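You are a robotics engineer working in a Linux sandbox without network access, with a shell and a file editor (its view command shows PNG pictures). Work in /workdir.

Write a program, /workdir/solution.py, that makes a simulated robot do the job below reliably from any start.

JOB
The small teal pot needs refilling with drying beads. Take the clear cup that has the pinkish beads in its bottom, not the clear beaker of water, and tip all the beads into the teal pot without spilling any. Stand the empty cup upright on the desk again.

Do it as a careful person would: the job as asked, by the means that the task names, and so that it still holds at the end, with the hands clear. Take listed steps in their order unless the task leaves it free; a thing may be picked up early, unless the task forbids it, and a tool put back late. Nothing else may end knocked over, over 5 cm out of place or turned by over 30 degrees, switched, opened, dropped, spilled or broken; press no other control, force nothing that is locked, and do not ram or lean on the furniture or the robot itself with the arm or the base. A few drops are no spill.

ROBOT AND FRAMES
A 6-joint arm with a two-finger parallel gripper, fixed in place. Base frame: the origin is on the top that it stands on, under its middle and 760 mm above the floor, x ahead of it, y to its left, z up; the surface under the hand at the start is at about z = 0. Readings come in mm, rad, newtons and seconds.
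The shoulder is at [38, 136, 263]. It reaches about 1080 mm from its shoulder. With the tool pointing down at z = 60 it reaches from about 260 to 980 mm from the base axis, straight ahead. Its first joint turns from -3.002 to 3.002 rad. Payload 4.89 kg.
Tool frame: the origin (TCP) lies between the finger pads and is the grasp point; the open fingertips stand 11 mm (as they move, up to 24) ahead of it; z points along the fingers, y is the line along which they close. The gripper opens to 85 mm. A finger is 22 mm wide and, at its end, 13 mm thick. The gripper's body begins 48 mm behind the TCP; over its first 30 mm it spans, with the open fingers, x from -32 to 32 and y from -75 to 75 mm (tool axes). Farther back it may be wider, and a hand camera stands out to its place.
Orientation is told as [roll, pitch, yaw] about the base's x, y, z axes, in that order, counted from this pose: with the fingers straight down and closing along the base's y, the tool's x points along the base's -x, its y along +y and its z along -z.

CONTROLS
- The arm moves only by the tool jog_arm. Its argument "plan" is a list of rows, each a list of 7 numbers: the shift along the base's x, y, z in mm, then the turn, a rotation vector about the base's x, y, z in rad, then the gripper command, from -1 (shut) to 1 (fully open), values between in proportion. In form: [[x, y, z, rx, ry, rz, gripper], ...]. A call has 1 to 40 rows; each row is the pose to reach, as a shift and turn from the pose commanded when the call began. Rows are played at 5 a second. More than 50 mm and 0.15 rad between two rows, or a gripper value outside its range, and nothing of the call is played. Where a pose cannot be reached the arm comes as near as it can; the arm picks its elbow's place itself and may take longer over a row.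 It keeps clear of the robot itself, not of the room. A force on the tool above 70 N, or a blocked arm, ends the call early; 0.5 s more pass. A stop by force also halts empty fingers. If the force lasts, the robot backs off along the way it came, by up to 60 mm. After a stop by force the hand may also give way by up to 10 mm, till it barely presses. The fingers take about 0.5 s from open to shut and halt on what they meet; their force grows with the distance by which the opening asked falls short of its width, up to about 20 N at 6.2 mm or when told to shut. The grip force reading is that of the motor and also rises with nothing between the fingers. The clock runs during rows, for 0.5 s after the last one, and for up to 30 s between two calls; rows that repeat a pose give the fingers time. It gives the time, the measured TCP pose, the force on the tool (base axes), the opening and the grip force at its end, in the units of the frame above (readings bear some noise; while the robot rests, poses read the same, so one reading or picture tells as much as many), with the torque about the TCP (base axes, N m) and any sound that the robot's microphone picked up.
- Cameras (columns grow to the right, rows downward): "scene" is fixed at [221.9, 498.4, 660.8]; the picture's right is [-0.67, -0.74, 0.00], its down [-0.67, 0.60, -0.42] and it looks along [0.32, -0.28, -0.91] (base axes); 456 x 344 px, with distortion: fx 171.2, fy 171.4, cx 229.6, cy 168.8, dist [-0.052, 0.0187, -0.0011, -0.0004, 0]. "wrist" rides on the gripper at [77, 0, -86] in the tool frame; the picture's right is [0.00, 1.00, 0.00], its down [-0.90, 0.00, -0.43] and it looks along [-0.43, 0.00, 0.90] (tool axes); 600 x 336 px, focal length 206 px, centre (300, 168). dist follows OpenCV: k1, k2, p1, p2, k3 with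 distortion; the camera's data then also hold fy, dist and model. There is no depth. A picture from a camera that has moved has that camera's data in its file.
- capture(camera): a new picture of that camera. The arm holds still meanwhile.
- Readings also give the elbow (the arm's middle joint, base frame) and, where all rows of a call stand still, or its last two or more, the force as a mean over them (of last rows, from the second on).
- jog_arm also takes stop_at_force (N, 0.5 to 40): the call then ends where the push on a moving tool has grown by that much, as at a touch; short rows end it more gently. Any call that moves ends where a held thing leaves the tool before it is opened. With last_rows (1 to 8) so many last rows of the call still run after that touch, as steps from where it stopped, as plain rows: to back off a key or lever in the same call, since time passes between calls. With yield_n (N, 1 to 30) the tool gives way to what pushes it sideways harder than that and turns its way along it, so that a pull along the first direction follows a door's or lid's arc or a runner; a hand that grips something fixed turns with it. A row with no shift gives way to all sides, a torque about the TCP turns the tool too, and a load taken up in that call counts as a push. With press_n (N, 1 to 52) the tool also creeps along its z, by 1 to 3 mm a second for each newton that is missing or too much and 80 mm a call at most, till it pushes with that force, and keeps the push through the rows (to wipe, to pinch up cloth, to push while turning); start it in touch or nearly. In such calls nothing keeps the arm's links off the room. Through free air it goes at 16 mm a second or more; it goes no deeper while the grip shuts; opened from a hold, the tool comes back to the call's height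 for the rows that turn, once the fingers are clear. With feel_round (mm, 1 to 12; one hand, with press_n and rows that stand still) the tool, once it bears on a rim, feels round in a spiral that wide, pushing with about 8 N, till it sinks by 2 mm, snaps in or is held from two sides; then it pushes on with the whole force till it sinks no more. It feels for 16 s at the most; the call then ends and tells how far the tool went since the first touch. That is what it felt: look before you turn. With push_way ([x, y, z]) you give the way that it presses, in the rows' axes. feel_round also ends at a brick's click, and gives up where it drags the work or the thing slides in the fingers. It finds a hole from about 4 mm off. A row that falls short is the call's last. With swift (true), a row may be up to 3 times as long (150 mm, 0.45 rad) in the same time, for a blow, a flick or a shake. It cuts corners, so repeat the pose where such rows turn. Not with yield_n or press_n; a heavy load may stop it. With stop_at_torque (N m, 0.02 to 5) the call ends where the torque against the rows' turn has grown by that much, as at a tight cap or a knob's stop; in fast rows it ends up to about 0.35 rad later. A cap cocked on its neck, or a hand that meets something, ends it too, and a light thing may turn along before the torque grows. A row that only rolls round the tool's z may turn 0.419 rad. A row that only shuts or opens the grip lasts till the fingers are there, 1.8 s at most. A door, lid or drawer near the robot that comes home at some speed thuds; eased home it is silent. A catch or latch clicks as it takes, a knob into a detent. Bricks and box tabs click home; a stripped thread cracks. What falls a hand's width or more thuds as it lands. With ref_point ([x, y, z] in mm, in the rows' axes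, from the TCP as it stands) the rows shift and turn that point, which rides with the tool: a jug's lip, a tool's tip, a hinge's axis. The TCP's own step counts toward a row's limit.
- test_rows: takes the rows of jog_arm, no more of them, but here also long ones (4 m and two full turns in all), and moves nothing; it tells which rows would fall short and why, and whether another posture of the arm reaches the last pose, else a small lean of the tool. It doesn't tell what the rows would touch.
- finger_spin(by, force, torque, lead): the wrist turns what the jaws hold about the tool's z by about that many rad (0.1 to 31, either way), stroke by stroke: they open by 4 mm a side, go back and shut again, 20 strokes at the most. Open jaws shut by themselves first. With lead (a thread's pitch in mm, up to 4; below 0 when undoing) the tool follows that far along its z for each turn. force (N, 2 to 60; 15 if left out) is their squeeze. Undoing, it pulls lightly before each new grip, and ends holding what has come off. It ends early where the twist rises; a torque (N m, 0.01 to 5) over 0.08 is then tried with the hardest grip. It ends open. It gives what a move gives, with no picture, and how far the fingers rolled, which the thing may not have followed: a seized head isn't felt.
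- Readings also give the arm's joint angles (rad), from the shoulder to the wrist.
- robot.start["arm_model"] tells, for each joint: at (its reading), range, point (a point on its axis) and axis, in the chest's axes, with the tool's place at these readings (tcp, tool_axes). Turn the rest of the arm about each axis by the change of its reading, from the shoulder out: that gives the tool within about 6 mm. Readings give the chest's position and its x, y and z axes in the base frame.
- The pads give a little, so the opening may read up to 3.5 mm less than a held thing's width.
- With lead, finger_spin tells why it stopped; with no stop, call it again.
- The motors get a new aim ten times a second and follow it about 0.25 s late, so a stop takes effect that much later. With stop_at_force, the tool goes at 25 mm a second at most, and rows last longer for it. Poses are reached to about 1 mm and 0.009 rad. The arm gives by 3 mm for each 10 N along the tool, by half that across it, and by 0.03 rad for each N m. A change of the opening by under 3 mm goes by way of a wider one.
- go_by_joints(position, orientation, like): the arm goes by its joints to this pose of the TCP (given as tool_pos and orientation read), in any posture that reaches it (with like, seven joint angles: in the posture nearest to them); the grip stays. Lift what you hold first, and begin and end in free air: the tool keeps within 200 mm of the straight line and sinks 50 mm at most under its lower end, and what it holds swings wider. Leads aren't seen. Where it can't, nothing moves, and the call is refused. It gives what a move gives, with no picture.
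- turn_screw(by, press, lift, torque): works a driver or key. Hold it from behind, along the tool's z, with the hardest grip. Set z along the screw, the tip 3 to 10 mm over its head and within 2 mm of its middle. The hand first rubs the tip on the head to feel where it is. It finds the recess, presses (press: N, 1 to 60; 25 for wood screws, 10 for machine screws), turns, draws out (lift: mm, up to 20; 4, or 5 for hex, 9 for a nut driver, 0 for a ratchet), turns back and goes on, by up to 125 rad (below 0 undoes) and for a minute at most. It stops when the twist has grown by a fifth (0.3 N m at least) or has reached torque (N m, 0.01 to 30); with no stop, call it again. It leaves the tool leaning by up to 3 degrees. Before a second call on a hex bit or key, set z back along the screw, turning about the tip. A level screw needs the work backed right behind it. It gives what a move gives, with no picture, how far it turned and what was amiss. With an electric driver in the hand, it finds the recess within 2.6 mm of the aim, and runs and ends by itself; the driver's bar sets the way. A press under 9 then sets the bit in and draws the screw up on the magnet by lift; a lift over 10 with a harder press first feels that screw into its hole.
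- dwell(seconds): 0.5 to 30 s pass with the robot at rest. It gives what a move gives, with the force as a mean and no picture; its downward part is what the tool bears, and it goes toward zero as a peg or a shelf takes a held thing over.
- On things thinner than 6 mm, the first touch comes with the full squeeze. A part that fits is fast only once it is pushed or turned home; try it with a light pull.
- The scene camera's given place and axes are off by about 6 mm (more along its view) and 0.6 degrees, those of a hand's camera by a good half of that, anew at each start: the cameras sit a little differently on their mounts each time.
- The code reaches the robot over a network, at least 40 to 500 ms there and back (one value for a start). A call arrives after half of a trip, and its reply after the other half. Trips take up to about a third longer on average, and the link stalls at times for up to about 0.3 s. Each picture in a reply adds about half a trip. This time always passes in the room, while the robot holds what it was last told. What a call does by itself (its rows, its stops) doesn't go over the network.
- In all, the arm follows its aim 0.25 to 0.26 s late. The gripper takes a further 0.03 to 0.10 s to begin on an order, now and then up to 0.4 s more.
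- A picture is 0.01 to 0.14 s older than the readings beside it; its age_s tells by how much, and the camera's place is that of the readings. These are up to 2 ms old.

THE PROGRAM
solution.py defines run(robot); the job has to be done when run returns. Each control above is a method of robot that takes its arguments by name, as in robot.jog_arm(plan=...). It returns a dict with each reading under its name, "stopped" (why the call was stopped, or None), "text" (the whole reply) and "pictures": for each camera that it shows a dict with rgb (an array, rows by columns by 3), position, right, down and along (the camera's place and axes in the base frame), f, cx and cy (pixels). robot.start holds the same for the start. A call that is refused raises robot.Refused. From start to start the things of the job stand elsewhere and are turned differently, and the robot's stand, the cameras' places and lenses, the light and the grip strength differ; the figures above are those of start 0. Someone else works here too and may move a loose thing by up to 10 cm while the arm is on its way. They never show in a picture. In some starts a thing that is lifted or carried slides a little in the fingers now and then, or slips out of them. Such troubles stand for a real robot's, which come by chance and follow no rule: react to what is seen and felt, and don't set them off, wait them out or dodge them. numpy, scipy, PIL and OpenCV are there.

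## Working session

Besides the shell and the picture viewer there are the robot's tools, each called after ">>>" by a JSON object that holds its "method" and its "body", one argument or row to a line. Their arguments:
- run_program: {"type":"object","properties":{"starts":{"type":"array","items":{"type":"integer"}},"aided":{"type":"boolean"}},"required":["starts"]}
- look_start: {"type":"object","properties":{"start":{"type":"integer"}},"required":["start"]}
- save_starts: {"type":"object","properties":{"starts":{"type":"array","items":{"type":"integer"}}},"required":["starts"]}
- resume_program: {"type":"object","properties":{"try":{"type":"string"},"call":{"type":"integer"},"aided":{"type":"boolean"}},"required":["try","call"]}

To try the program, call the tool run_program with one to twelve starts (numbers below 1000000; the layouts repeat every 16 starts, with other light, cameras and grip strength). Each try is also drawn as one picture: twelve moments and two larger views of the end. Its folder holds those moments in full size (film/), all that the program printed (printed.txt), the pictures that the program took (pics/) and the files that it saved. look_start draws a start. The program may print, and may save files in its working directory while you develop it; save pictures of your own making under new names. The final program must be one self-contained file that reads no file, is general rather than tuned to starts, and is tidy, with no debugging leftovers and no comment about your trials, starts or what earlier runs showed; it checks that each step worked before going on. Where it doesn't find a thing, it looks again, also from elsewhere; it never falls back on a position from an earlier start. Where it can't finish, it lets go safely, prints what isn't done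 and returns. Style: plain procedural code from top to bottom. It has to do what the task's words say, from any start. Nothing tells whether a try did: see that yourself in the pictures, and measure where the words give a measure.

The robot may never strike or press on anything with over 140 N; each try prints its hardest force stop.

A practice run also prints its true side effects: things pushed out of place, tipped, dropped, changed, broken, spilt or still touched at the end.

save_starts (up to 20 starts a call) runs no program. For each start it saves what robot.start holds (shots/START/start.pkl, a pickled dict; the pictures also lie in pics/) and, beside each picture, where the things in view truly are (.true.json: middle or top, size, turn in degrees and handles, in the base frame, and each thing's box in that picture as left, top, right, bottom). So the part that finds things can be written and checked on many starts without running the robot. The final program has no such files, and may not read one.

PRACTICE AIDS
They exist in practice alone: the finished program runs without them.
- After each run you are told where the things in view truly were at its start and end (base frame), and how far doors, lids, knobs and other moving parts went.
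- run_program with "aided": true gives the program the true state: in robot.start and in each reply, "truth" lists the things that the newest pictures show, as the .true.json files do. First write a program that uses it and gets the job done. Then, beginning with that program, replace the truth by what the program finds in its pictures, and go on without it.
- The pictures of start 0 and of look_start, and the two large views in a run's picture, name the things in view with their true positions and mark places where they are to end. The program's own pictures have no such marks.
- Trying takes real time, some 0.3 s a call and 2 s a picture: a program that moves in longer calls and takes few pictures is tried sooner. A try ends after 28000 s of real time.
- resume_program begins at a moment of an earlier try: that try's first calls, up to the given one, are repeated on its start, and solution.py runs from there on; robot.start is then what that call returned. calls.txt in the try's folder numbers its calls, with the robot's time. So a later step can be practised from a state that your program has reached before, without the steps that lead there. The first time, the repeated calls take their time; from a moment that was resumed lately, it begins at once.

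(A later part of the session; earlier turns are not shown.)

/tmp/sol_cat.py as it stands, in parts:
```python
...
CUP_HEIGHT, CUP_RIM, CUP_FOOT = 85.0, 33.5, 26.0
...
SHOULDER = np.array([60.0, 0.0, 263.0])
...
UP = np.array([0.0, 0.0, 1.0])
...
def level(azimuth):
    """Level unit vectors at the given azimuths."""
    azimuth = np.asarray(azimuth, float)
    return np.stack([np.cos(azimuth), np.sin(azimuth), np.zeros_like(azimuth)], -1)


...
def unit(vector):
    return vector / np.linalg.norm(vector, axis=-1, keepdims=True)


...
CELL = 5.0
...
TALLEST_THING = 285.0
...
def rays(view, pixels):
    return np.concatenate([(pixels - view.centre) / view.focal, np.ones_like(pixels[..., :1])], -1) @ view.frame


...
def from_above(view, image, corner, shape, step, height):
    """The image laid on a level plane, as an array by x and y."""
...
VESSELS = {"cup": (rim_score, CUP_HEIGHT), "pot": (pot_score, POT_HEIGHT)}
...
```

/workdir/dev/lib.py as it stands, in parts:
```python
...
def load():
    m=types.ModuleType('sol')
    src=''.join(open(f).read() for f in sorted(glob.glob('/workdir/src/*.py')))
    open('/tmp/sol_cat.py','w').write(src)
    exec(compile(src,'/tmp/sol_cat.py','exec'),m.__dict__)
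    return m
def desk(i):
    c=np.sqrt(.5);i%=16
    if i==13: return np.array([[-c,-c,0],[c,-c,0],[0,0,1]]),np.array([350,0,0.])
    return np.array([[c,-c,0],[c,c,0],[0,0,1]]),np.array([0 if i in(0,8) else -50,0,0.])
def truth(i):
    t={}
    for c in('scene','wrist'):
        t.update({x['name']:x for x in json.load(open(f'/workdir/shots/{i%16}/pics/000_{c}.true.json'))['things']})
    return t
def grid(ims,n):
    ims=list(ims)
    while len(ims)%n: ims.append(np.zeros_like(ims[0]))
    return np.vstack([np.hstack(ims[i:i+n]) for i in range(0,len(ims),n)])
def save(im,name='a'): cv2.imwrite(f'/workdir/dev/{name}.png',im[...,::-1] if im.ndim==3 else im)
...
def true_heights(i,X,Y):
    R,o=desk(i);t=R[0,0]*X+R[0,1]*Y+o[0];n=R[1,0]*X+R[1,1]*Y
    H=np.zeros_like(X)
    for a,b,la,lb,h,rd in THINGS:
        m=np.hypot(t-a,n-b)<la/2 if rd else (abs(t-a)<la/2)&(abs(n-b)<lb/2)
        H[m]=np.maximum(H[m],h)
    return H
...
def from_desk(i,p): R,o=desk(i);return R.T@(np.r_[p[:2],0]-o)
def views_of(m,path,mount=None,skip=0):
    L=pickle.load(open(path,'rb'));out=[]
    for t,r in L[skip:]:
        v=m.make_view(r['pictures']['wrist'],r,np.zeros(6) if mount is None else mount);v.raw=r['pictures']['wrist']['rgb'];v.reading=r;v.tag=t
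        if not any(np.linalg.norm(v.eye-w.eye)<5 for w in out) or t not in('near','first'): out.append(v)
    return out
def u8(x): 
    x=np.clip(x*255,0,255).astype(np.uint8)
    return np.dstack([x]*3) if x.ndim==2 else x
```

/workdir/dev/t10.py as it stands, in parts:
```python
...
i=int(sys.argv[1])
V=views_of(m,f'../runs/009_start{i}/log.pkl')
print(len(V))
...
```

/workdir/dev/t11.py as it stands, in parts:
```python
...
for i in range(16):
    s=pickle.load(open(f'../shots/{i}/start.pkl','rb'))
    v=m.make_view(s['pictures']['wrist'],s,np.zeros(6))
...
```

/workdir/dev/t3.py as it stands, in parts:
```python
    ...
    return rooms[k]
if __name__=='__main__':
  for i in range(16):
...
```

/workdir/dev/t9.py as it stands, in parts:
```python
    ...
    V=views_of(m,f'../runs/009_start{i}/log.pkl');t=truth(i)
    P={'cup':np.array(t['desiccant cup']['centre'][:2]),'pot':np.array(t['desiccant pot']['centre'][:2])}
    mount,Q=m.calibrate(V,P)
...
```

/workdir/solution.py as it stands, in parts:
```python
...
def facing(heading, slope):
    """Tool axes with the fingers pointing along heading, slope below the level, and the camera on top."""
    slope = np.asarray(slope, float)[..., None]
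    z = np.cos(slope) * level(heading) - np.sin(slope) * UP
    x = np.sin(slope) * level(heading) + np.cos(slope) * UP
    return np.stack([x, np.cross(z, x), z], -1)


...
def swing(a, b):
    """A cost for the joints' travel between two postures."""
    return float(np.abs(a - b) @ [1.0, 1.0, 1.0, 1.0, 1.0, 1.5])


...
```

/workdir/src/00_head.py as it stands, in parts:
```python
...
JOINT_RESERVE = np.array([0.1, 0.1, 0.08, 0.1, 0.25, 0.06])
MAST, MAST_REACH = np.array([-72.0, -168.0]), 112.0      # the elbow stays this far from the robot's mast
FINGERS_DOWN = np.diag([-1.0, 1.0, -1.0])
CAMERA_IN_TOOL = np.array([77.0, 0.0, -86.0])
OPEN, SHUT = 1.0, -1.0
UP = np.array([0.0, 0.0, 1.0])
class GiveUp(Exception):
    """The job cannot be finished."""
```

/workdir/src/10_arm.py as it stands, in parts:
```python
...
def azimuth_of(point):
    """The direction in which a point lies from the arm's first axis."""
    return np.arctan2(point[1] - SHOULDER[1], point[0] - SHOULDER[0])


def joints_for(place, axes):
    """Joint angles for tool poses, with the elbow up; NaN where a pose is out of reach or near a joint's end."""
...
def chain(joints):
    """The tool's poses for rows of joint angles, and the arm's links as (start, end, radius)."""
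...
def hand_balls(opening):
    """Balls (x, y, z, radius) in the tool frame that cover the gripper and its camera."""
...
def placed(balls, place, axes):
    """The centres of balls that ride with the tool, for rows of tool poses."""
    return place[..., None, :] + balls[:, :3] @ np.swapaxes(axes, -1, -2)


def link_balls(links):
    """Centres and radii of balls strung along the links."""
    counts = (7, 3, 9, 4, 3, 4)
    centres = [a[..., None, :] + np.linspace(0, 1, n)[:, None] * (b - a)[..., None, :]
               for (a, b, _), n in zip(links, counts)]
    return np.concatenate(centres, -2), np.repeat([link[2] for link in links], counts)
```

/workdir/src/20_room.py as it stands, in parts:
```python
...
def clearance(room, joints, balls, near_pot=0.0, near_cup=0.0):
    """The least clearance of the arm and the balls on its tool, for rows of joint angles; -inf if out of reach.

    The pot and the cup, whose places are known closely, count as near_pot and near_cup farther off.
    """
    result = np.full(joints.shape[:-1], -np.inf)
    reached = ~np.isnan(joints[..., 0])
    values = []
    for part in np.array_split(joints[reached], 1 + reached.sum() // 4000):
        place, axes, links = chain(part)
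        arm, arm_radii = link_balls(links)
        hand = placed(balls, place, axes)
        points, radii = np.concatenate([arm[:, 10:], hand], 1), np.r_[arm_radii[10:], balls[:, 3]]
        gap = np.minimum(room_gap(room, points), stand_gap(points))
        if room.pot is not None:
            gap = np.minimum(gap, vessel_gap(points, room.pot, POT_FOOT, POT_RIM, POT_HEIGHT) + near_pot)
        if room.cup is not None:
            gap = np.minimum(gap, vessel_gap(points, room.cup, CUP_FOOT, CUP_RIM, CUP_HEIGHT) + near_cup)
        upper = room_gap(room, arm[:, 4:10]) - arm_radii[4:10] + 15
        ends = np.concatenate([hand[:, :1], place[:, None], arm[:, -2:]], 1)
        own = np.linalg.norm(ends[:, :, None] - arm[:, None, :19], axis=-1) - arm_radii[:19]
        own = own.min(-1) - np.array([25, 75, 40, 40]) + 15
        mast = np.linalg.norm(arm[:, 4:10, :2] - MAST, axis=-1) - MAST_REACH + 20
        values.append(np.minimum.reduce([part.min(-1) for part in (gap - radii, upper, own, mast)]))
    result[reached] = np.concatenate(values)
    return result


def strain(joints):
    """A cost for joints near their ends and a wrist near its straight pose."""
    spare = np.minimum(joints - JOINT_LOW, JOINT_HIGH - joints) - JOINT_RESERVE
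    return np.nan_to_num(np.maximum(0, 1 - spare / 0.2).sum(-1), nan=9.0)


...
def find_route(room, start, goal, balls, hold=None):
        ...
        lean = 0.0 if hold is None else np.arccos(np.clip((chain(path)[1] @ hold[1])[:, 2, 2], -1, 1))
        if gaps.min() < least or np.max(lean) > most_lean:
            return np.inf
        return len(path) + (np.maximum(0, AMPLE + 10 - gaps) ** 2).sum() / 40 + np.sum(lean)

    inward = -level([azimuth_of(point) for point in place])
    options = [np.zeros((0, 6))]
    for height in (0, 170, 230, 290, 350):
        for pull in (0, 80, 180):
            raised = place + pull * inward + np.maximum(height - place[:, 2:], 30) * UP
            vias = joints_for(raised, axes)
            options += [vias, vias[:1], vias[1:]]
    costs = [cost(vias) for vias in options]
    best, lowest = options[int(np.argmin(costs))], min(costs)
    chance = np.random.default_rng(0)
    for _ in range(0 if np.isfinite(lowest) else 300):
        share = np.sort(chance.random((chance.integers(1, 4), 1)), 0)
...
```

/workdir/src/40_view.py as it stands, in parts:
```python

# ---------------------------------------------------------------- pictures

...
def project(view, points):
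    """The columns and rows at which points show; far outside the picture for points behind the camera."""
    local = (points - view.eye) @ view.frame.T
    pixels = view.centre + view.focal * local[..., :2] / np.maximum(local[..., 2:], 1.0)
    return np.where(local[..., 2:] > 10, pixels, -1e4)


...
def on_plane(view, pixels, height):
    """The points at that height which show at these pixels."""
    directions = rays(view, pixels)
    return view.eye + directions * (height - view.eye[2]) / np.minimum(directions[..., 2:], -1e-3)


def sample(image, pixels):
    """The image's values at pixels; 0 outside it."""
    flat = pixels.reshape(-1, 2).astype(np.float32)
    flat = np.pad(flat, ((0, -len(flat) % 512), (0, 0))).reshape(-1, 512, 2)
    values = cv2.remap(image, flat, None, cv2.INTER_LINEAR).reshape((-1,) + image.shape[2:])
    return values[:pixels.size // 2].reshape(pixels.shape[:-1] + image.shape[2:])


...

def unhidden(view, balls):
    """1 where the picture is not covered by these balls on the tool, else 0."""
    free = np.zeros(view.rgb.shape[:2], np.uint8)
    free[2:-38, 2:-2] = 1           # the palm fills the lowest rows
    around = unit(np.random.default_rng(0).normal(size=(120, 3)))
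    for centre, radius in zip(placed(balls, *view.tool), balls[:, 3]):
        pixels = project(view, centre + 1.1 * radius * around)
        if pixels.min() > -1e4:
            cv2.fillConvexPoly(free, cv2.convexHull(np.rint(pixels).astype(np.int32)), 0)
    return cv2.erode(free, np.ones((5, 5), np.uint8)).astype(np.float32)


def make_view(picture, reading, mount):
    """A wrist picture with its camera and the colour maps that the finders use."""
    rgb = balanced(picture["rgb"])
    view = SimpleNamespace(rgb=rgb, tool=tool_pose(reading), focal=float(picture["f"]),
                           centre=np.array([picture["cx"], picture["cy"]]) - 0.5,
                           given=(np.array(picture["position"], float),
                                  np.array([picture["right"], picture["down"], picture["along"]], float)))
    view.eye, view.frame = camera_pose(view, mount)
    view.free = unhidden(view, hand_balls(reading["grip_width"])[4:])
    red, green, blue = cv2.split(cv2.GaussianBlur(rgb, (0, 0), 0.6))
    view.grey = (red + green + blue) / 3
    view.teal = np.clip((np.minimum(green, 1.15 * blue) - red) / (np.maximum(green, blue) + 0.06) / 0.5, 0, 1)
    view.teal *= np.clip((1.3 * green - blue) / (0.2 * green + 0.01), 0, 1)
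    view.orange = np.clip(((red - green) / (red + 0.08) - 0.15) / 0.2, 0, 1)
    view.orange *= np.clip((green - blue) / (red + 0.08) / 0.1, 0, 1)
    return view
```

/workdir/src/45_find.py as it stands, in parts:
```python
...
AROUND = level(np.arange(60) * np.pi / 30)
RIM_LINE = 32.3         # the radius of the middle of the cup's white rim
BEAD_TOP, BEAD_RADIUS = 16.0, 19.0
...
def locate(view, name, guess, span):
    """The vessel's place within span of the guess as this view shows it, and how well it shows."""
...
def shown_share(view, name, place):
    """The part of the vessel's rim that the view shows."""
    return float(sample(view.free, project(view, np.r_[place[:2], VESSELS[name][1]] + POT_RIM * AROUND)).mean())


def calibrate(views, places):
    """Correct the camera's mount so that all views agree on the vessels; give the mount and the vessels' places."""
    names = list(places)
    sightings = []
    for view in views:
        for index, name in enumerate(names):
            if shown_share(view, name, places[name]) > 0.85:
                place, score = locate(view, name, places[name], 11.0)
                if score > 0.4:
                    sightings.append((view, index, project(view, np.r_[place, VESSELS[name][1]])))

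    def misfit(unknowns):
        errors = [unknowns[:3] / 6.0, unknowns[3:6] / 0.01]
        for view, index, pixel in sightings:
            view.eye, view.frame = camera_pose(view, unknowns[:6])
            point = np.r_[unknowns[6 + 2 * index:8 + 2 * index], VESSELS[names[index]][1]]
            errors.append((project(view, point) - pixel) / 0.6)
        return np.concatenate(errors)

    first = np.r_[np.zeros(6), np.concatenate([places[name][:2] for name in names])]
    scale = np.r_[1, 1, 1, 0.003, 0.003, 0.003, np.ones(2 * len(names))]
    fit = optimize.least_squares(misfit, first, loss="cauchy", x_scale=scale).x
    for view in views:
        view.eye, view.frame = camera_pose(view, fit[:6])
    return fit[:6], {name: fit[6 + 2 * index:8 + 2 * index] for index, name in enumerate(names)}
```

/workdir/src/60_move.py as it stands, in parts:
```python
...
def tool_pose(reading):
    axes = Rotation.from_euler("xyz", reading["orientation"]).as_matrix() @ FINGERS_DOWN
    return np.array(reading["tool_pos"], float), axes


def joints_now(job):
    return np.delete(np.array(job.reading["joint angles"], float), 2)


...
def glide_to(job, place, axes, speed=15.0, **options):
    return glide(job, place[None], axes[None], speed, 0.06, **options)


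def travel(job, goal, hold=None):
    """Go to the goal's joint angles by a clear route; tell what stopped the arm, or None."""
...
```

View /workdir/dev/a.png

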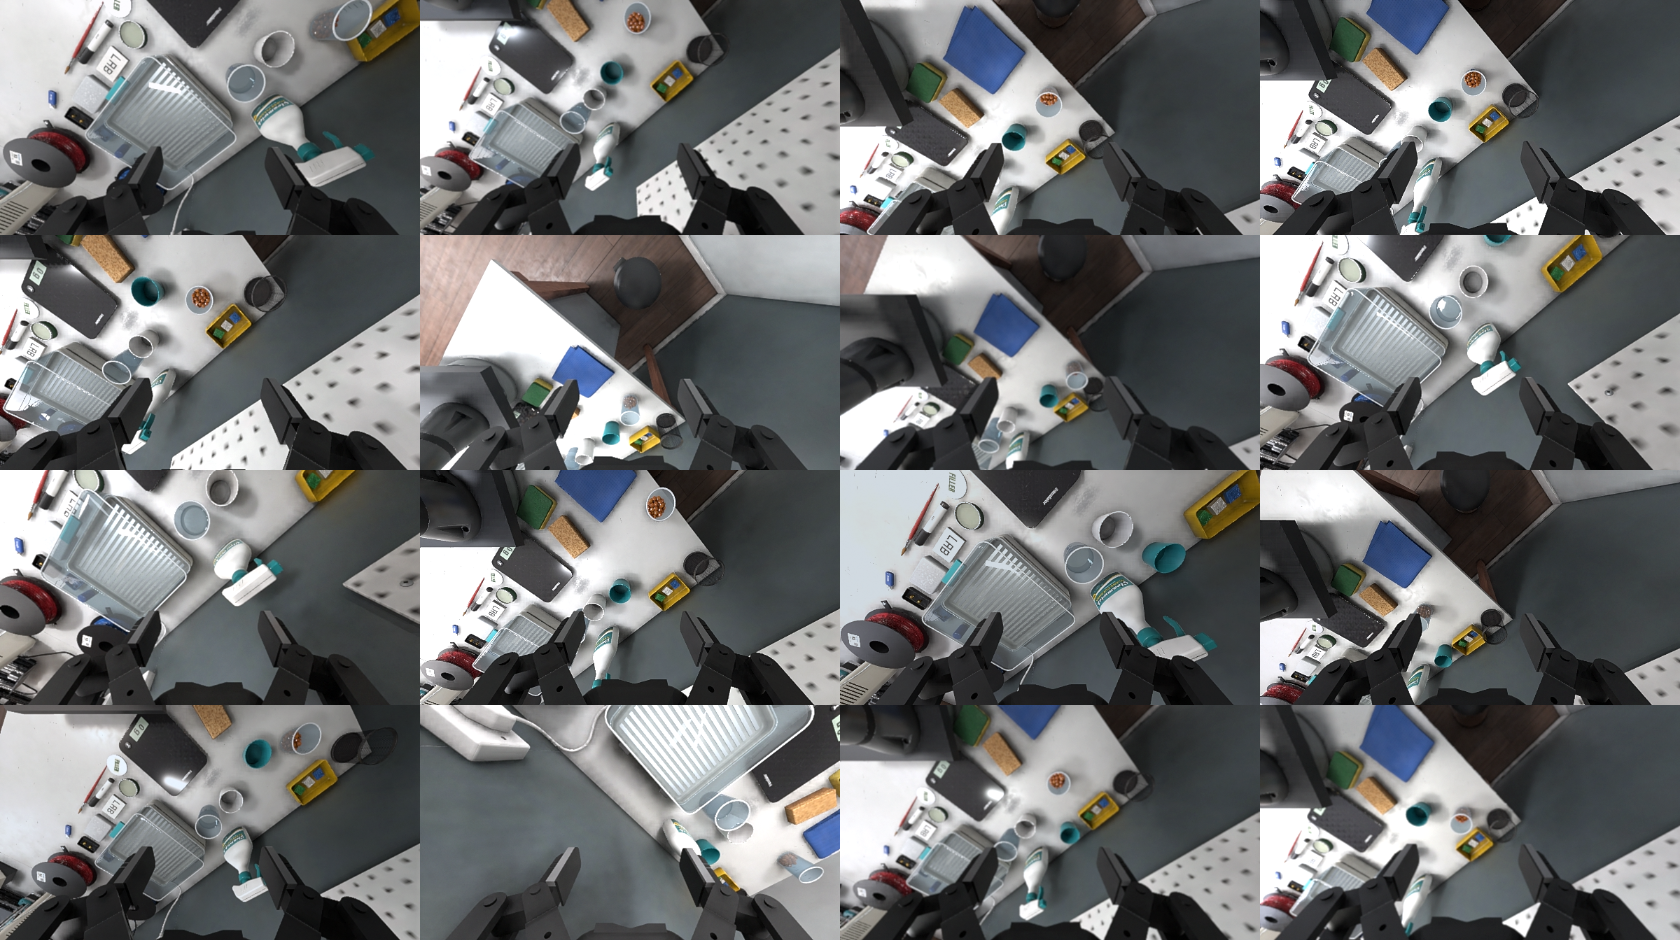

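```bash
cd /workdir; cat >> src/40_view.py <<'E'
E
python3 - <<'E'
import re
p='/workdir/src/40_view.py';s=open(p).read()
s=s.replace("""    view.orange *= np.clip((green - blue) / (red + 0.08) / 0.1, 0, 1)
""","""    view.orange *= np.clip((green - blue) / (red + 0.08) / 0.1, 0, 1)
    tint = cv2.GaussianBlur((green - red) / (view.grey + 0.02), (0, 0), 2.0)
    view.wall = ((tint > 0.025) & (tint < 0.25) & (view.grey < 0.7)).astype(np.float32)
""")
open(p,'w').write(s)
p='/workdir/src/45_find.py';s=open(p).read()
s=s.replace('''def calibrate(views, places):''','''def bead_share(view, place):
    """The part of the cup's bottom seen through its mouth that has the beads' colour, and how much of it shows."""
    spots = np.r_[place[:2], BEAD_TOP] + np.concatenate([radius * AROUND[::3] for radius in (5, 11, BEAD_RADIUS - 3)])
    pixels = project(view, spots)
    at_mouth = np.linalg.norm(on_plane(view, pixels, CUP_HEIGHT)[:, :2] - place[:2], axis=1)
    shown = sample(view.free, pixels) * (at_mouth < RIM_LINE - 4)
    return float((sample(view.orange, pixels) * shown).sum() / max(shown.sum(), 1)), float(shown.mean())


def search(views, name):
    """The place of the cup with the beads or of the teal pot on which the views agree best, or None."""
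    colour, height, areas = ("orange", BEAD_TOP, (120, 3000)) if name == "cup" else ("teal", 45.0, (1500, 9000))
    guesses = []
    for view in views:
        patches = cv2.morphologyEx((getattr(view, colour) * view.free > 0.4).astype(np.uint8), cv2.MORPH_CLOSE,
                                   np.ones((3, 3), np.uint8))
        _, _, stats, middles = cv2.connectedComponentsWithStats(patches)
        for area, guess in zip(stats[1:, 4], on_plane(view, middles[1:], height)):
            scale = (guess - view.eye) @ view.frame[2] / view.focal
            if areas[0] < area * scale ** 2 < areas[1] and np.linalg.norm(guess - SHOULDER) < 1100:
                place, score = locate(view, name, guess, 22.0)
                if score > 0.4 and (name == "pot" or bead_share(view, place)[0] > 0.3):
                    guesses.append(place)
    best, most = None, 0.0
    for guess in guesses:
        if best is None or np.linalg.norm(guess - best) > 6:
            scores = [locate(view, name, guess, 10.0)[1] for view in views if shown_share(view, name, guess) > 0.8]
            support = sum(scores) - 0.36 * len(scores)
            if support > most:
                best, most = guess, support
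    return best


def find_wall(views):
    """The wall as (normal, offset), from the long edge at which the desk meets its grey-green; or None."""
    edges = []
    for view in views:
        down, right = np.gradient(np.log(cv2.GaussianBlur(view.grey, (0, 0), 1.3) + 0.03))
        rows, columns = np.nonzero(np.hypot(down, right) * view.free > 0.02)
        pixels = np.column_stack([columns, rows]).astype(float)
        at = on_plane(view, pixels, 0.0)
        along = on_plane(view, pixels + np.column_stack([down[rows, columns], -right[rows, columns]]), 0.0) - at
        darker = unit(np.cross(along, -UP) + 1e-9)
        beside = sample(view.wall, project(view, at[:, None] + darker[:, None] * np.c_[[-14, 14, 35, 70, 120]]))
        keep = (beside[:, 0] < 0.3) & (beside[:, 1:].mean(1) > 0.7) & (np.linalg.norm(at, axis=1) < 1200)
        edges.append(np.column_stack([at, darker, np.hypot(down, right)[rows, columns]])[keep])
    at, darker, weights = np.split(np.concatenate(edges), [3, 6], axis=1)
    best, most = None, 0.0
    for normal in level(np.radians(np.arange(0, 360, 0.5))):
        facing_it = weights[:, 0] * (darker @ normal > 0.97)
        votes = ndimage.gaussian_filter1d(np.histogram(at @ normal, np.arange(300, 1200), weights=facing_it)[0], 4.0)
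        if votes.max() > most:
            best, most = (normal, 300.5 + np.argmax(votes)), votes.max()
    if best is None:
        return None
    on_it = at[(np.abs(at @ best[0] - best[1]) < 8) & (darker @ best[0] > 0.97)]
    return best if len(np.unique(np.rint(on_it @ np.cross(best[0], UP) / 10))) >= 18 else None


def calibrate(views, places):''')
open(p,'w').write(s)
E
cd dev; cat > t12.py <<'E'
from lib import *
import pickle,time
m=load()
def rep(i,V):
    t=truth(i);R,o=desk(i);t0=time.time()
    w=m.find_wall(V);s=f'{i} n={len(V)} '
    s+='wall None' if w is None else f'wall {np.degrees(np.arctan2(w[0]@R[0],w[0]@R[1])):.1f} {(w[1]-w[0]@from_desk(i,np.array([-100,0.])))/(w[0]@R[1]):.0f}'
    t1=time.time()
    for n in('cup','pot'):
        p=m.search(V,n);P=np.array(t['desiccant '+n]['centre'][:2])
        s+=f' | {n} '+('None' if p is None else f'{np.linalg.norm(p-P):.1f}')+f' shown {max(m.shown_share(v,n,P) for v in V):.2f}'
    print(s,f'{t1-t0:.1f} {time.time()-t1:.1f}s',flush=True)
for i in range(16):
    s=pickle.load(open(f'../shots/{i}/start.pkl','rb'))
    rep(i,[m.make_view(s['pictures']['wrist'],s,np.zeros(6))])
for i in (13,8,3,6,14,10):
    V=views_of(m,f'../runs/009_start{i}/log.pkl')
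    rep(i,V[:2]);rep(i,V)
E
python3 t12.py
```

```text
0 n=1 wall 0.5 686 | cup None shown 0.72 | pot None shown 0.00 0.4 0.0s
1 n=1 wall 0.0 678 | cup 5.4 shown 0.78 | pot 3.3 shown 1.00 0.3 0.0s
2 n=1 wall -89.5 35238 | cup 2.9 shown 1.00 | pot 3.3 shown 1.00 0.2 0.0s
3 n=1 wall None | cup 2.8 shown 1.00 | pot 2.6 shown 1.00 0.2 0.0s
4 n=1 wall 0.0 674 | cup 6.4 shown 1.00 | pot 9.0 shown 1.00 0.3 0.0s
5 n=1 wall 0.5 340 | cup None shown 1.00 | pot None shown 0.60 0.3 0.0s
6 n=1 wall 1.0 405 | cup None shown 1.00 | pot 0.9 shown 1.00 0.2 0.0s
7 n=1 wall 0.5 678 | cup None shown 0.00 | pot None shown 0.25 0.3 0.0s
8 n=1 wall 0.0 676 | cup None shown 0.00 | pot None shown 0.00 0.2 0.0s
9 n=1 wall -90.0 4381339721443272192 | cup 6.5 shown 1.00 | pot 5.2 shown 1.00 0.2 0.0s
10 n=1 wall 0.0 678 | cup None shown 0.00 | pot 1.2 shown 1.00 0.3 0.0s
11 n=1 wall 1.0 447 | cup None shown 0.38 | pot 8.0 shown 1.00 0.2 0.1s
12 n=1 wall 0.5 680 | cup 6.3 shown 1.00 | pot 6.1 shown 1.00 0.3 0.0s
13 n=1 wall 0.5 680 | cup None shown 1.00 | pot None shown 0.52 0.2 0.0s
14 n=1 wall None | cup 4.4 shown 1.00 | pot 2.3 shown 1.00 0.3 0.0s
15 n=1 wall None | cup 1.6 shown 1.00 | pot 6.6 shown 1.00 0.2 0.0s
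13 n=2 wall 0.5 680 | cup None shown 1.00 | pot 4.3 shown 1.00 0.4 0.0s
13 n=12 wall 0.5 677 | cup 0.7 shown 1.00 | pot 2.4 shown 1.00 2.2 0.6s
8 n=2 wall 0.0 676 | cup None shown 0.00 | pot None shown 0.09 0.4 0.0s
8 n=10 wall 0.0 676 | cup 2.0 shown 1.00 | pot 2.8 shown 1.00 1.6 0.4s
3 n=2 wall -90.5 -34092 | cup 2.8 shown 1.00 | pot 2.6 shown 1.00 0.3 0.1s
3 n=11 wall 0.0 680 | cup 2.8 shown 1.00 | pot 2.6 shown 1.00 1.7 0.6s
6 n=2 wall -90.0 4454483957193577472 | cup None shown 1.00 | pot 0.9 shown 1.00 0.4 0.0s
6 n=10 wall 0.0 680 | cup 2.1 shown 1.00 | pot 0.9 shown 1.00 1.7 0.3s
14 n=2 wall -90.0 4352082027143150080 | cup 4.4 shown 1.00 | pot 2.3 shown 1.00 0.4 0.1s
14 n=12 wall 0.0 676 | cup 2.1 shown 1.00 | pot 2.3 shown 1.00 2.1 0.5s
10 n=2 wall 0.0 678 | cup None shown 0.00 | pot 1.2 shown 1.00 0.5 0.1s
10 n=8 wall 0.0 678 | cup 4.0 shown 1.00 | pot 1.2 shown 1.00 1.6 0.4s
```

```bash
cd /workdir/dev; cat > t13.py <<'E'
from lib import *
import pickle
m=load();ims=[]
for i in (2,3,5,6,9,11,14,15):
    s=pickle.load(open(f'../shots/{i}/start.pkl','rb'))
    v=m.make_view(s['pictures']['wrist'],s,np.zeros(6))
    R,o=desk(i)
    T,N=np.meshgrid(np.arange(-700,500,3.),np.arange(1000,100,-3.))
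    P=(np.dstack([T,N,0*T])-o)@R
    px=m.project(v,P);f=m.sample(v.free,px)[...,None]
    a=m.sample(v.rgb,px)*f*.9;w=m.sample(v.wall,px)*f[...,0]
    b=a.copy();b[...,1]+=.3*w
    ims+= [u8(b)]
save(grid(ims,4))
E
python3 t13.py
```

```text
(no output)
```

View /workdir/dev/a.png

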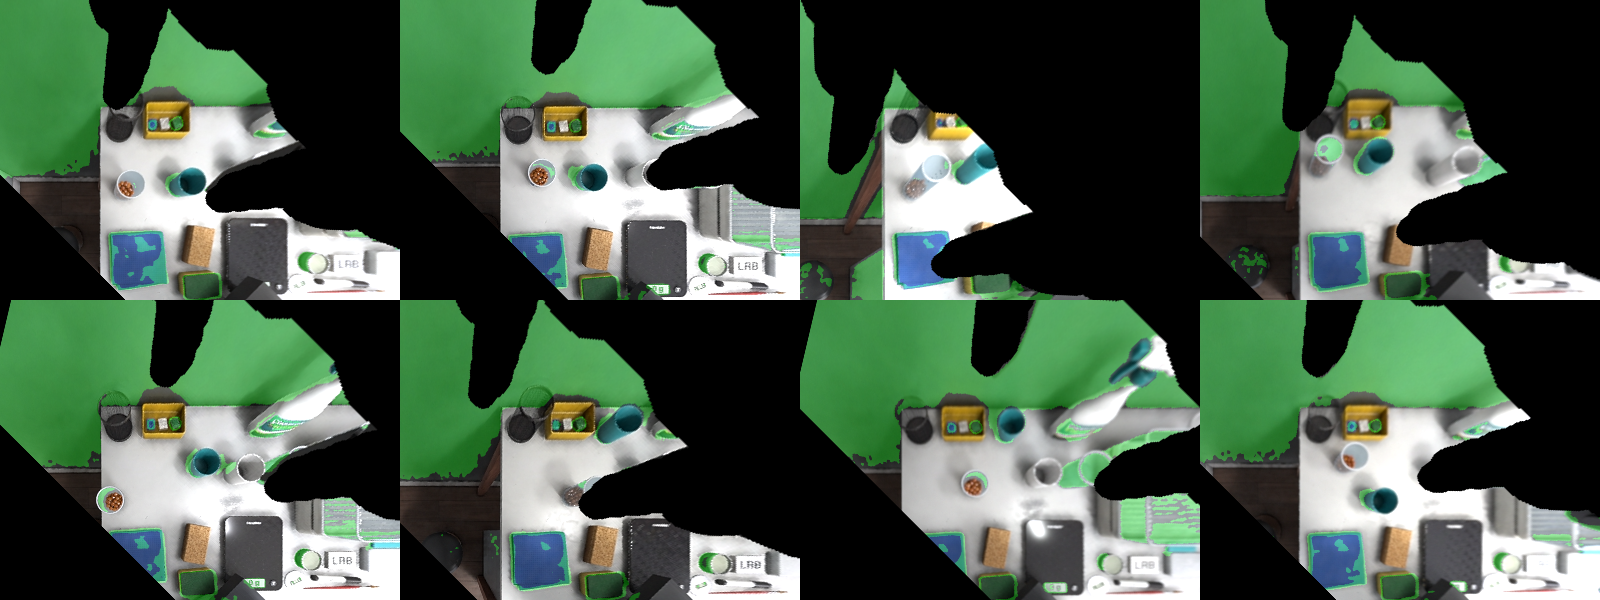

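```bash
cd /workdir; python3 - <<'E'
p='/workdir/src/40_view.py';s=open(p).read()
s=s.replace("""    view.wall = ((tint > 0.025) & (tint < 0.25) & (view.grey < 0.7)).astype(np.float32)
""","""    view.wall = ((tint > 0.025) & (tint < 0.25) & (view.grey < 0.7)).astype(np.float32)
    view.floor = ((tint < -0.08) & (blue > 0.6 * green) & (view.grey < 0.7)).astype(np.float32)
""")
open(p,'w').write(s)
p='/workdir/src/45_find.py';s=open(p).read()
a=s.index('def find_wall');b=s.index('def calibrate')
s=s[:a]+'''def find_wall(views):
    """The wall as (normal, offset), from the desk's edge that has grey-green and no floor behind it; or None."""
    edges = []
    for view in views:
        down, right = np.gradient(np.log(cv2.GaussianBlur(view.grey, (0, 0), 1.3) + 0.03))
        rows, columns = np.nonzero(np.hypot(down, right) * view.free > 0.015)
        pixels = np.column_stack([columns, rows]).astype(float)
        tangents = np.column_stack([down[rows, columns], -right[rows, columns]])
        at = on_plane(view, pixels, 0.0)
        darker = unit(np.cross(UP, on_plane(view, pixels + tangents, 0.0) - at) + 1e-9)
        before, behind = np.split(project(view, at[:, None] + darker[:, None] * np.c_[[-24, -12, 14, 35, 70, 120]]),
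                                  [2], axis=1)
        on_desk = (sample(view.grey * (1 - view.wall), before) > 0.25).all(1) & (np.linalg.norm(at, axis=1) < 1200)
        backing = (sample(view.wall, behind).mean(1) > 0.7) - 3.0 * (sample(view.floor, behind).mean(1) > 0.7)
        weights = backing * np.minimum(np.linalg.norm(tangents, axis=1), 0.05)
        edges.append(np.column_stack([at, darker, weights])[on_desk & (backing != 0)])
    at, darker, weights = np.split(np.concatenate(edges), [3, 6], axis=1)
    best, most = None, 0.0
    for normal in level(np.radians(np.arange(0, 360, 0.5))):
        votes = np.histogram(at @ normal, np.arange(300, 1200), weights=weights[:, 0] * (darker @ normal > 0.97))[0]
        votes = ndimage.gaussian_filter1d(np.maximum(votes, 0), 4.0) + ndimage.gaussian_filter1d(np.minimum(votes, 0), 12.0)
        if votes.max() > most:
            best, most = (normal, 300.5 + np.argmax(votes)), votes.max()
    if best is None:
        return None
    on_it = at[(np.abs(at @ best[0] - best[1]) < 8) & (darker @ best[0] > 0.97)]
    return best if len(np.unique(np.rint(on_it @ np.cross(best[0], UP) / 10))) >= 18 else None


'''+s[b:]
open(p,'w').write(s)
E
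cd dev; python3 t12.py | cut -d'|' -f1
```

```text
0 n=1 wall 0.5 685 
1 n=1 wall 0.0 678 
2 n=1 wall 0.0 682 
3 n=1 wall 0.0 678 
4 n=1 wall 0.0 674 
5 n=1 wall -68.0 1469 
6 n=1 wall None 
7 n=1 wall 0.5 677 
8 n=1 wall 0.0 674 
9 n=1 wall 0.0 684 
10 n=1 wall 0.0 678 
11 n=1 wall None 
12 n=1 wall 0.5 679 
13 n=1 wall 0.5 679 
14 n=1 wall 0.0 676 
15 n=1 wall 1.0 676 
13 n=2 wall 0.5 679 
13 n=12 wall 0.5 676 
8 n=2 wall 0.0 674 
8 n=10 wall 0.0 676 
3 n=2 wall 0.0 678 
3 n=11 wall 0.0 680 
6 n=2 wall -82.5 2865 
6 n=10 wall 0.0 680 
14 n=2 wall 0.0 676 
14 n=12 wall 0.0 676 
10 n=2 wall 0.0 678 
10 n=8 wall 0.0 676 
```

```bash
cd /workdir; cat > src/50_map.py <<'E'


# ---------------------------------------------------------------- mapping what else stands on the desk

SWEEP_STEP = CELL / 2
SWEEP_HEIGHTS = np.arange(0.0, TALLEST_THING + 1, 5.0)


def detail(view):
    """The picture's fine detail, evened out in strength, and where it is of use."""
    shade = np.log(view.rgb.mean(2) + 0.06)
    fine = cv2.GaussianBlur(shade, (0, 0), 0.9) - cv2.GaussianBlur(shade, (0, 0), 2.4)
    free = cv2.erode(view.free, np.ones((7, 7), np.uint8))
    return np.dstack([free * fine / np.sqrt(cv2.GaussianBlur(fine ** 2, (0, 0), 3.0) + 0.012 ** 2), free])


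def agreement(views, corner, shape):
    """For each height and place, how well the views' detail agrees there and how many views show it."""
    details = [detail(view) for view in views]
    scores, counts = [], []
    for height in SWEEP_HEIGHTS:
        laid = np.array([from_above(view, image, corner, shape, SWEEP_STEP, height) for view, image in zip(views, details)])
        count = laid[..., 1].sum(0)
        alike = cv2.GaussianBlur(laid[..., 0].sum(0) ** 2 - (laid[..., 0] ** 2).sum(0), (0, 0), 1.6)
        scores.append(alike / np.maximum(cv2.GaussianBlur(count * (count - 1), (0, 0), 1.6), 12))
        counts.append(count)
    return np.array(scores), np.array(counts)


def surface_votes(views, scores, corner):
    """For each height and place, the number of views whose line of sight finds its best agreement there."""
    votes = np.zeros(scores.shape, np.float32)
    for view in views:
        pixels = np.argwhere(view.free > 0)[:, ::-1].astype(float)
        directions = rays(view, pixels)
        slant = (directions[:, :2] / np.minimum(directions[:, 2:], -1e-3)).astype(np.float32)
        best, cells = np.zeros(len(pixels), np.float32), np.zeros((len(pixels), 3), int)
        for layer, height in enumerate(SWEEP_HEIGHTS):
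            at = (view.eye[:2] - corner[:2] + slant * (height - view.eye[2])) / SWEEP_STEP
            score = sample(scores[layer], at[:, ::-1])
            better = score > best
            best[better], cells[better, 0], cells[better, 1:] = score[better], layer, np.rint(at[better])
        hit = np.zeros(scores.shape, bool)
        hit[tuple(np.clip(cells[best > 0.2], 0, np.array(scores.shape) - 1).T)] = True
        votes += ndimage.maximum_filter(hit, (3, 3, 3))
    return votes
E
cd dev; cat > t14.py <<'E'
from lib import *
import pickle,time
m=load()
for i in (13,8,3,6,14,10):
    V=views_of(m,f'../runs/009_start{i}/log.pkl');t=truth(i)
    P={n:m.search(V,n) for n in('cup','pot')}
    mount,Q=m.calibrate(V,P)
    lo=np.minimum(Q['cup'],Q['pot'])-380;hi=np.maximum(Q['cup'],Q['pot'])+380
    shape=tuple(2*((hi-lo)/5).astype(int))
    t0=time.time();S,C=m.agreement(V,lo,shape);t1=time.time();votes=m.surface_votes(V,S,lo);print(i,shape,t1-t0,time.time()-t1)
    np.savez(f'/tmp/sw{i}.npz',S=S.astype(np.float16),C=C.astype(np.uint8),votes=votes.astype(np.uint8),lo=lo)
E
python3 t14.py; cat > t15.py <<'E'
from lib import *
def show(i,H,lo,step):
    R,o=desk(i)
    T,N=np.meshgrid(np.arange(-620,420,2.),np.arange(740,60,-2.))
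    P=(np.dstack([T,N,0*T])-o)@R
    h=cv2.remap(H.astype(np.float32),((P[...,1]-lo[1])/step).astype(np.float32),((P[...,0]-lo[0])/step).astype(np.float32),cv2.INTER_NEAREST,borderValue=-1)
    im=cv2.applyColorMap(np.clip(np.sqrt(np.maximum(h,0)/300)*255,0,255).astype(np.uint8),cv2.COLORMAP_TURBO)[...,::-1].copy();im[h<0]=0
    th=true_heights(i,P[...,0],P[...,1]);e=cv2.Canny((th>0).astype(np.uint8)*255,50,100)>0
    im[e]=255;im[np.abs(N-675)<1.1]=255
    cv2.putText(im,str(i),(5,20),0,.7,(255,255,255),2)
    return im
if __name__=='__main__':
  ims=[]
  for i in (13,8,3,6,14,10):
    d=np.load(f'/tmp/sw{i}.npz');S,C,v=d['S'].astype(np.float32),d['C'],d['votes']
    ok=(S>float(sys.argv[1]))&(v>=np.maximum(3,float(sys.argv[2])*C))
    H=(ok*(np.arange(len(S))*5.)[:,None,None]).max(0)
    ims.append(show(i,H,d['lo'],2.5))
  save(grid(ims,3))
E
python3 t15.py 0.25 0.6
```

```text
13 (np.int64(322), np.int64(434)) 3.0813894271850586 4.849529504776001
8 (np.int64(322), np.int64(360)) 2.061152458190918 4.065562963485718
3 (np.int64(340), np.int64(344)) 1.9819984436035156 4.658472537994385
6 (np.int64(346), np.int64(340)) 2.031714916229248 4.478602170944214
14 (np.int64(378), np.int64(322)) 2.5222787857055664 4.952311038970947
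10 (np.int64(448), np.int64(322)) 1.7540273666381836 3.5802853107452393
```

View /workdir/dev/a.png

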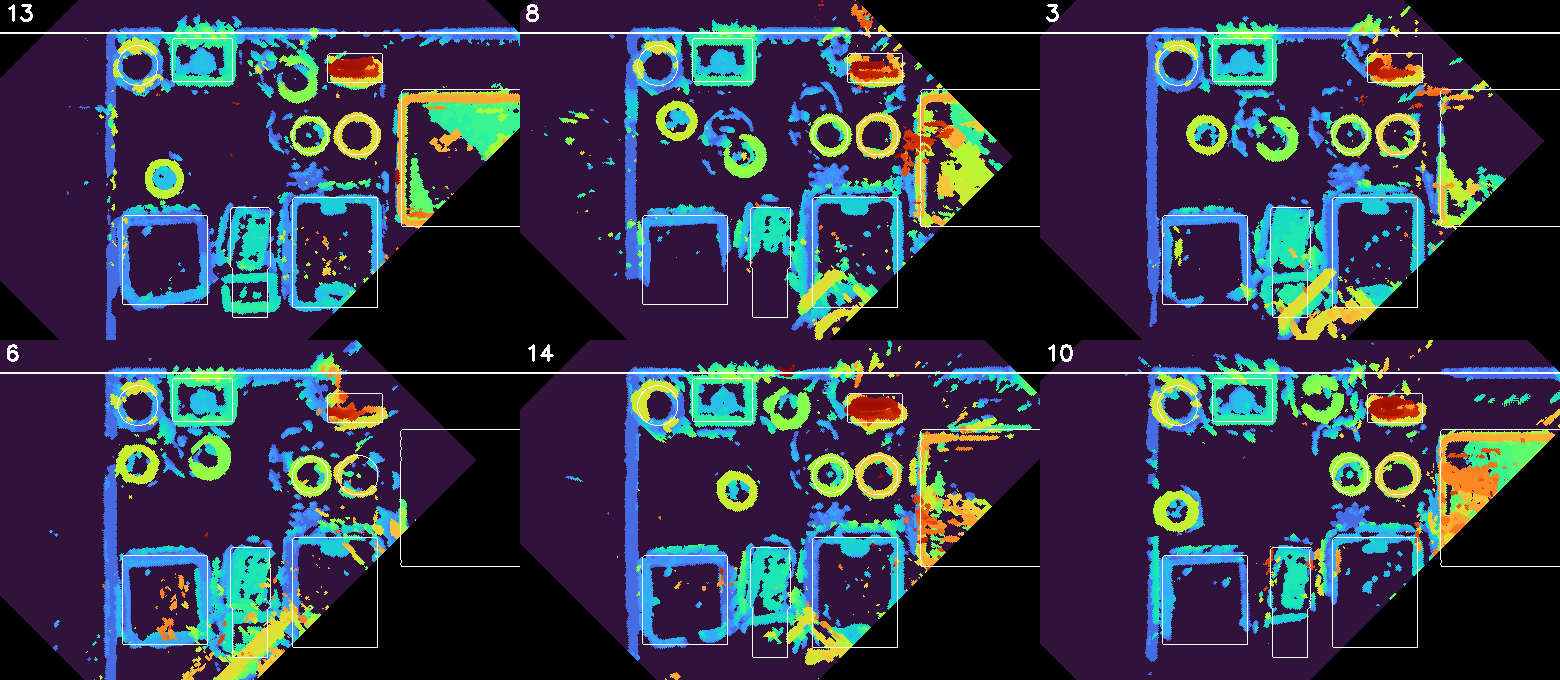

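```bash
cd /workdir; python3 - <<'E'
p='/workdir/src/20_room.py';s=open(p).read()
s=s.replace("mast = np.linalg.norm(arm[:, 4:10, :2] - MAST, axis=-1) - MAST_REACH + 20","mast = np.linalg.norm(arm[:, 4:19, :2] - MAST, axis=-1) - MAST_REACH + 20")
s=s.replace("for pull in (0, 80, 180):","for pull in (0, 80, 180, -80):")
open(p,'w').write(s)
p='/workdir/src/00_head.py';s=open(p).read()
s=s.replace("# the elbow stays this far from the robot's mast","# the elbow and forearm stay this far from the robot's mast")
s=s.replace("CAMERA_IN_TOOL = np.array([77.0, 0.0, -86.0])\n","")
open(p,'w').write(s)
p='/workdir/src/40_view.py';s=open(p).read()
a=s.index('def unhidden');b=s.index('def make_view')
s=s[:a]+'''def unhidden(view, centres, radii):
    """1 where the picture is not covered by these balls, else 0."""
    free = np.zeros(view.rgb.shape[:2], np.uint8)
    free[2:-38, 2:-2] = 1           # the palm fills the lowest rows
    around = unit(np.random.default_rng(0).normal(size=(120, 3)))
    for centre, radius in zip(centres, radii):
        pixels = project(view, centre + 1.1 * radius * around)
        if pixels.min() > -1e4:
            cv2.fillConvexPoly(free, cv2.convexHull(np.rint(pixels).astype(np.int32)), 0)
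    return cv2.erode(free, np.ones((5, 5), np.uint8)).astype(np.float32)


'''+s[b:]
s=s.replace("""    view.free = unhidden(view, hand_balls(reading["grip_width"])[4:])
""","""    fingers = hand_balls(reading["grip_width"])[4:]
    view.past_fingers = unhidden(view, placed(fingers, *view.tool), fingers[:, 3])
    view.free = view.past_fingers * unhidden(view, *link_balls(chain(joints_of(reading))[2][:3] ))
""")
open(p,'w').write(s)
p='/workdir/src/10_arm.py';s=open(p).read()
s=s.replace("    counts = (7, 3, 9, 4, 3, 4)\n","    counts = (7, 3, 9, 4, 3, 4)[:len(links)]\n")
open(p,'w').write(s)
p='/workdir/src/60_move.py';s=open(p).read()
s=s.replace('''def joints_now(job):
    return np.delete(np.array(job.reading["joint angles"], float), 2)''','''def joints_of(reading):
    return np.delete(np.array(reading["joint angles"], float), 2)''').replace("joints_now(job)","joints_of(job.reading)")
open(p,'w').write(s)
p='/workdir/src/40_view.py';s=open(p).read().replace("[2][:3] ))","[2][:3]))");open(p,'w').write(s)
p='/workdir/src/50_map.py';s=open(p).read()
s=s.replace("pixels = np.argwhere(view.free > 0)[:, ::-1].astype(float)","pixels = 2.0 * np.argwhere(view.free[::2, ::2] > 0)[:, ::-1]")
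s+='''

def height_map(views, corner, shape):
    """The height of what stands on each cell of the desk, from where the views agree. Unseen cells count as full."""
    scores, counts = agreement(views, corner, (2 * shape[0], 2 * shape[1]))
    solid = (scores > 0.25) & (surface_votes(views, scores, corner) >= np.maximum(3, 0.55 * counts))
    parts, _ = ndimage.label(solid)
    solid &= (np.bincount(parts.ravel()) >= 150)[parts]
    heights = (solid * SWEEP_HEIGHTS[:, None, None]).max(0)
    for height in SWEEP_HEIGHTS[2:]:
        heights = np.maximum(heights, height * ndimage.binary_fill_holes(heights >= height))
    heights[(counts[-4] < 4) & (ndimage.maximum_filter(heights, 25) > 70)] = TALLEST_THING
    heights[counts[len(counts) // 3] < 4] = TALLEST_THING
    return heights[::2, ::2]
'''
open(p,'w').write(s)
E
cat > src/70_look.py <<'E'


# ---------------------------------------------------------------- looking round

RING_RADIUS, RING_HEIGHT, RING_STEP = 400.0, 315.0, 0.4
WORK_REACH = 400.0          # the desk is mapped this far round the cup and the pot


def look(job):
    """Take a picture with the wrist camera."""
    job.views.append(make_view(job.robot.capture(camera="wrist")["pictures"]["wrist"], job.reading, job.mount))
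    return job.views[-1]


def look_round(job):
    """Swing the hand round the robot, high over the desk, till the wall, the cup and the pot have been seen."""
    first = azimuth_of(job.aim[0])
    azimuths = [first + k * RING_STEP for k in range(-6, 7) if abs(first + k * RING_STEP) < 2.4]
    middle = first
    while azimuths:
        azimuth = min(azimuths, key=lambda a: abs(a - middle) + 0.5 * abs(a - azimuth_of(job.aim[0])))
        azimuths.remove(azimuth)
        radii = RING_RADIUS + np.array([0, 25, 50, -25])
        places = np.r_[SHOULDER[:2], RING_HEIGHT] + radii[:, None] * level(azimuth)
        goals = joints_for(places, FINGERS_DOWN[None])
        clear = np.flatnonzero(clearance(job.room, goals, hand_balls(85.0)) > 14)
        if len(clear) == 0:
            continue
        if azimuth == first:
            glide_to(job, places[clear[0]], FINGERS_DOWN, speed=30.0)
        elif travel(job, goals[clear[0]]):
            continue
        look(job)
        found = {name: search(job.views, name) for name in VESSELS}
        known = [azimuth_of(place) for place in found.values() if place is not None]
        middle = np.mean(known) - 0.2 if known else first + 0.8
        if len(known) == 2 and all(abs(a - middle) > 1.5 * RING_STEP for a in azimuths):
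            wall = find_wall(job.views)
            if wall is not None and all(np.r_[place, 0] @ wall[0] < wall[1] for place in found.values()):
                job.room.walls = [wall]
                return found
    raise GiveUp("the cup, the pot or the desk's far edge was not found")


def choose_viewpoints(job, targets, weights, count, earlier):
    """Clear postures that show the weighted target points from many sides, adding to the earlier views."""
    view, chance = job.views[-1], np.random.default_rng(len(job.views))
    eye_in_tool, frame_in_tool = (view.eye - view.tool[0]) @ view.tool[1], view.frame @ view.tool[1]
    eyes = targets[chance.choice(len(targets), 6000, p=weights / weights.sum())] + chance.normal(0, 60, (6000, 3))
    eyes[:, 2] = chance.uniform(390, 570, 6000)
    axes = facing(chance.uniform(-np.pi, np.pi, 6000), np.radians(chance.uniform(40, 88, 6000)))
    joints = joints_for(eyes - axes @ eye_in_tool, axes)
    easy = (strain(joints) == 0) & (joints[:, 1] > -0.5) & (np.abs(joints[:, 4] - np.pi / 2) < 0.9)
    usable = np.flatnonzero(easy & (clearance(job.room, joints, hand_balls(85.0)) > 19))[:900]
    cameras = [SimpleNamespace(**{**vars(view), "eye": eyes[i], "frame": frame_in_tool @ axes[i].T}) for i in usable]
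    shown = np.array([sample(view.past_fingers, project(camera, targets)) for camera in cameras])
    sights = unit(targets - eyes[usable, None])
    worth = shown * weights * np.maximum(0, -sights[..., 2] - 0.35)
    novelty, times = np.ones_like(worth), np.zeros(len(targets))

    def count_in(eye, seen):
        apart = np.linalg.norm(sights - unit(targets - eye), axis=-1)
        np.minimum(novelty, np.where(seen > 0.5, apart / 0.35, 1), out=novelty)
        np.add(times, seen, out=times)

    for old in earlier:
        count_in(old.eye, sample(old.free, project(old, targets)))
    chosen = []
    while len(chosen) < min(count, len(usable)):
        best = int(np.argmax((worth * novelty) @ 0.72 ** times))
        count_in(eyes[usable[best]], shown[best])
        chosen.append(joints[usable[best]])
    return chosen


def visit(job, goals):
    """Take a picture in each of these postures that can be reached, the nearest first."""
    while goals:
        goal = goals.pop(int(np.argmin([swing(joints_of(job.reading), goal) for goal in goals])))
        problem = travel(job, goal)
        if problem is None:
            look(job)
        else: print(problem)


def survey(job):
    """Find the wall, the cup and the pot, correct the camera's mount, and map what stands round them."""
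    found = look_round(job)
    places = np.array(list(found.values()))
    corner = places.min(0) - WORK_REACH
    shape = tuple(((np.ptp(places, axis=0) + 2 * WORK_REACH) / CELL).astype(int))
    grid = np.stack(np.meshgrid(corner[0] + CELL * np.arange(0, shape[0], 9), corner[1] + CELL * np.arange(0, shape[1], 9),
                                [0.0, 110.0, 270.0]), -1).reshape(-1, 3)
    normal, offset = job.room.walls[0]
    targets = grid[grid @ normal < offset]
    weights = np.exp(-(np.linalg.norm(targets[:, None, :2] - places, axis=-1).min(1) / 290) ** 4)
    visit(job, choose_viewpoints(job, targets, weights, 14, job.views))
    return corner, shape
E
cat > dev/x5.py <<'E'

import pickle
_log=[]
_look=look
def look(job):
    c=job.robot.capture(camera='wrist');_log.append(('v',{**job.reading,**c}))
    job.views.append(make_view(c["pictures"]["wrist"], job.reading, job.mount))
    return job.views[-1]
def run(robot):
    job = SimpleNamespace(robot=robot, reading=robot.start, aim=tool_pose(robot.start), grip=OPEN, mount=np.zeros(6),
        room=SimpleNamespace(field=None, walls=[], cup=None, pot=None))
    job.views=[make_view(robot.start['pictures']['wrist'],robot.start,job.mount)]
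    _log.append(('start',robot.start))
    try: survey(job)
    finally:
        print(len(job.views),job.room.walls,job.reading['time_s'])
        for k,v in job.reading.items():
            if 'press' in k or 'leant' in k: print(k,v)
        pickle.dump(_log,open('log.pkl','wb'))
E
cat src/*.py dev/x5.py > solution.py; python3 -c "import solution"
```

```text
(no output)
```

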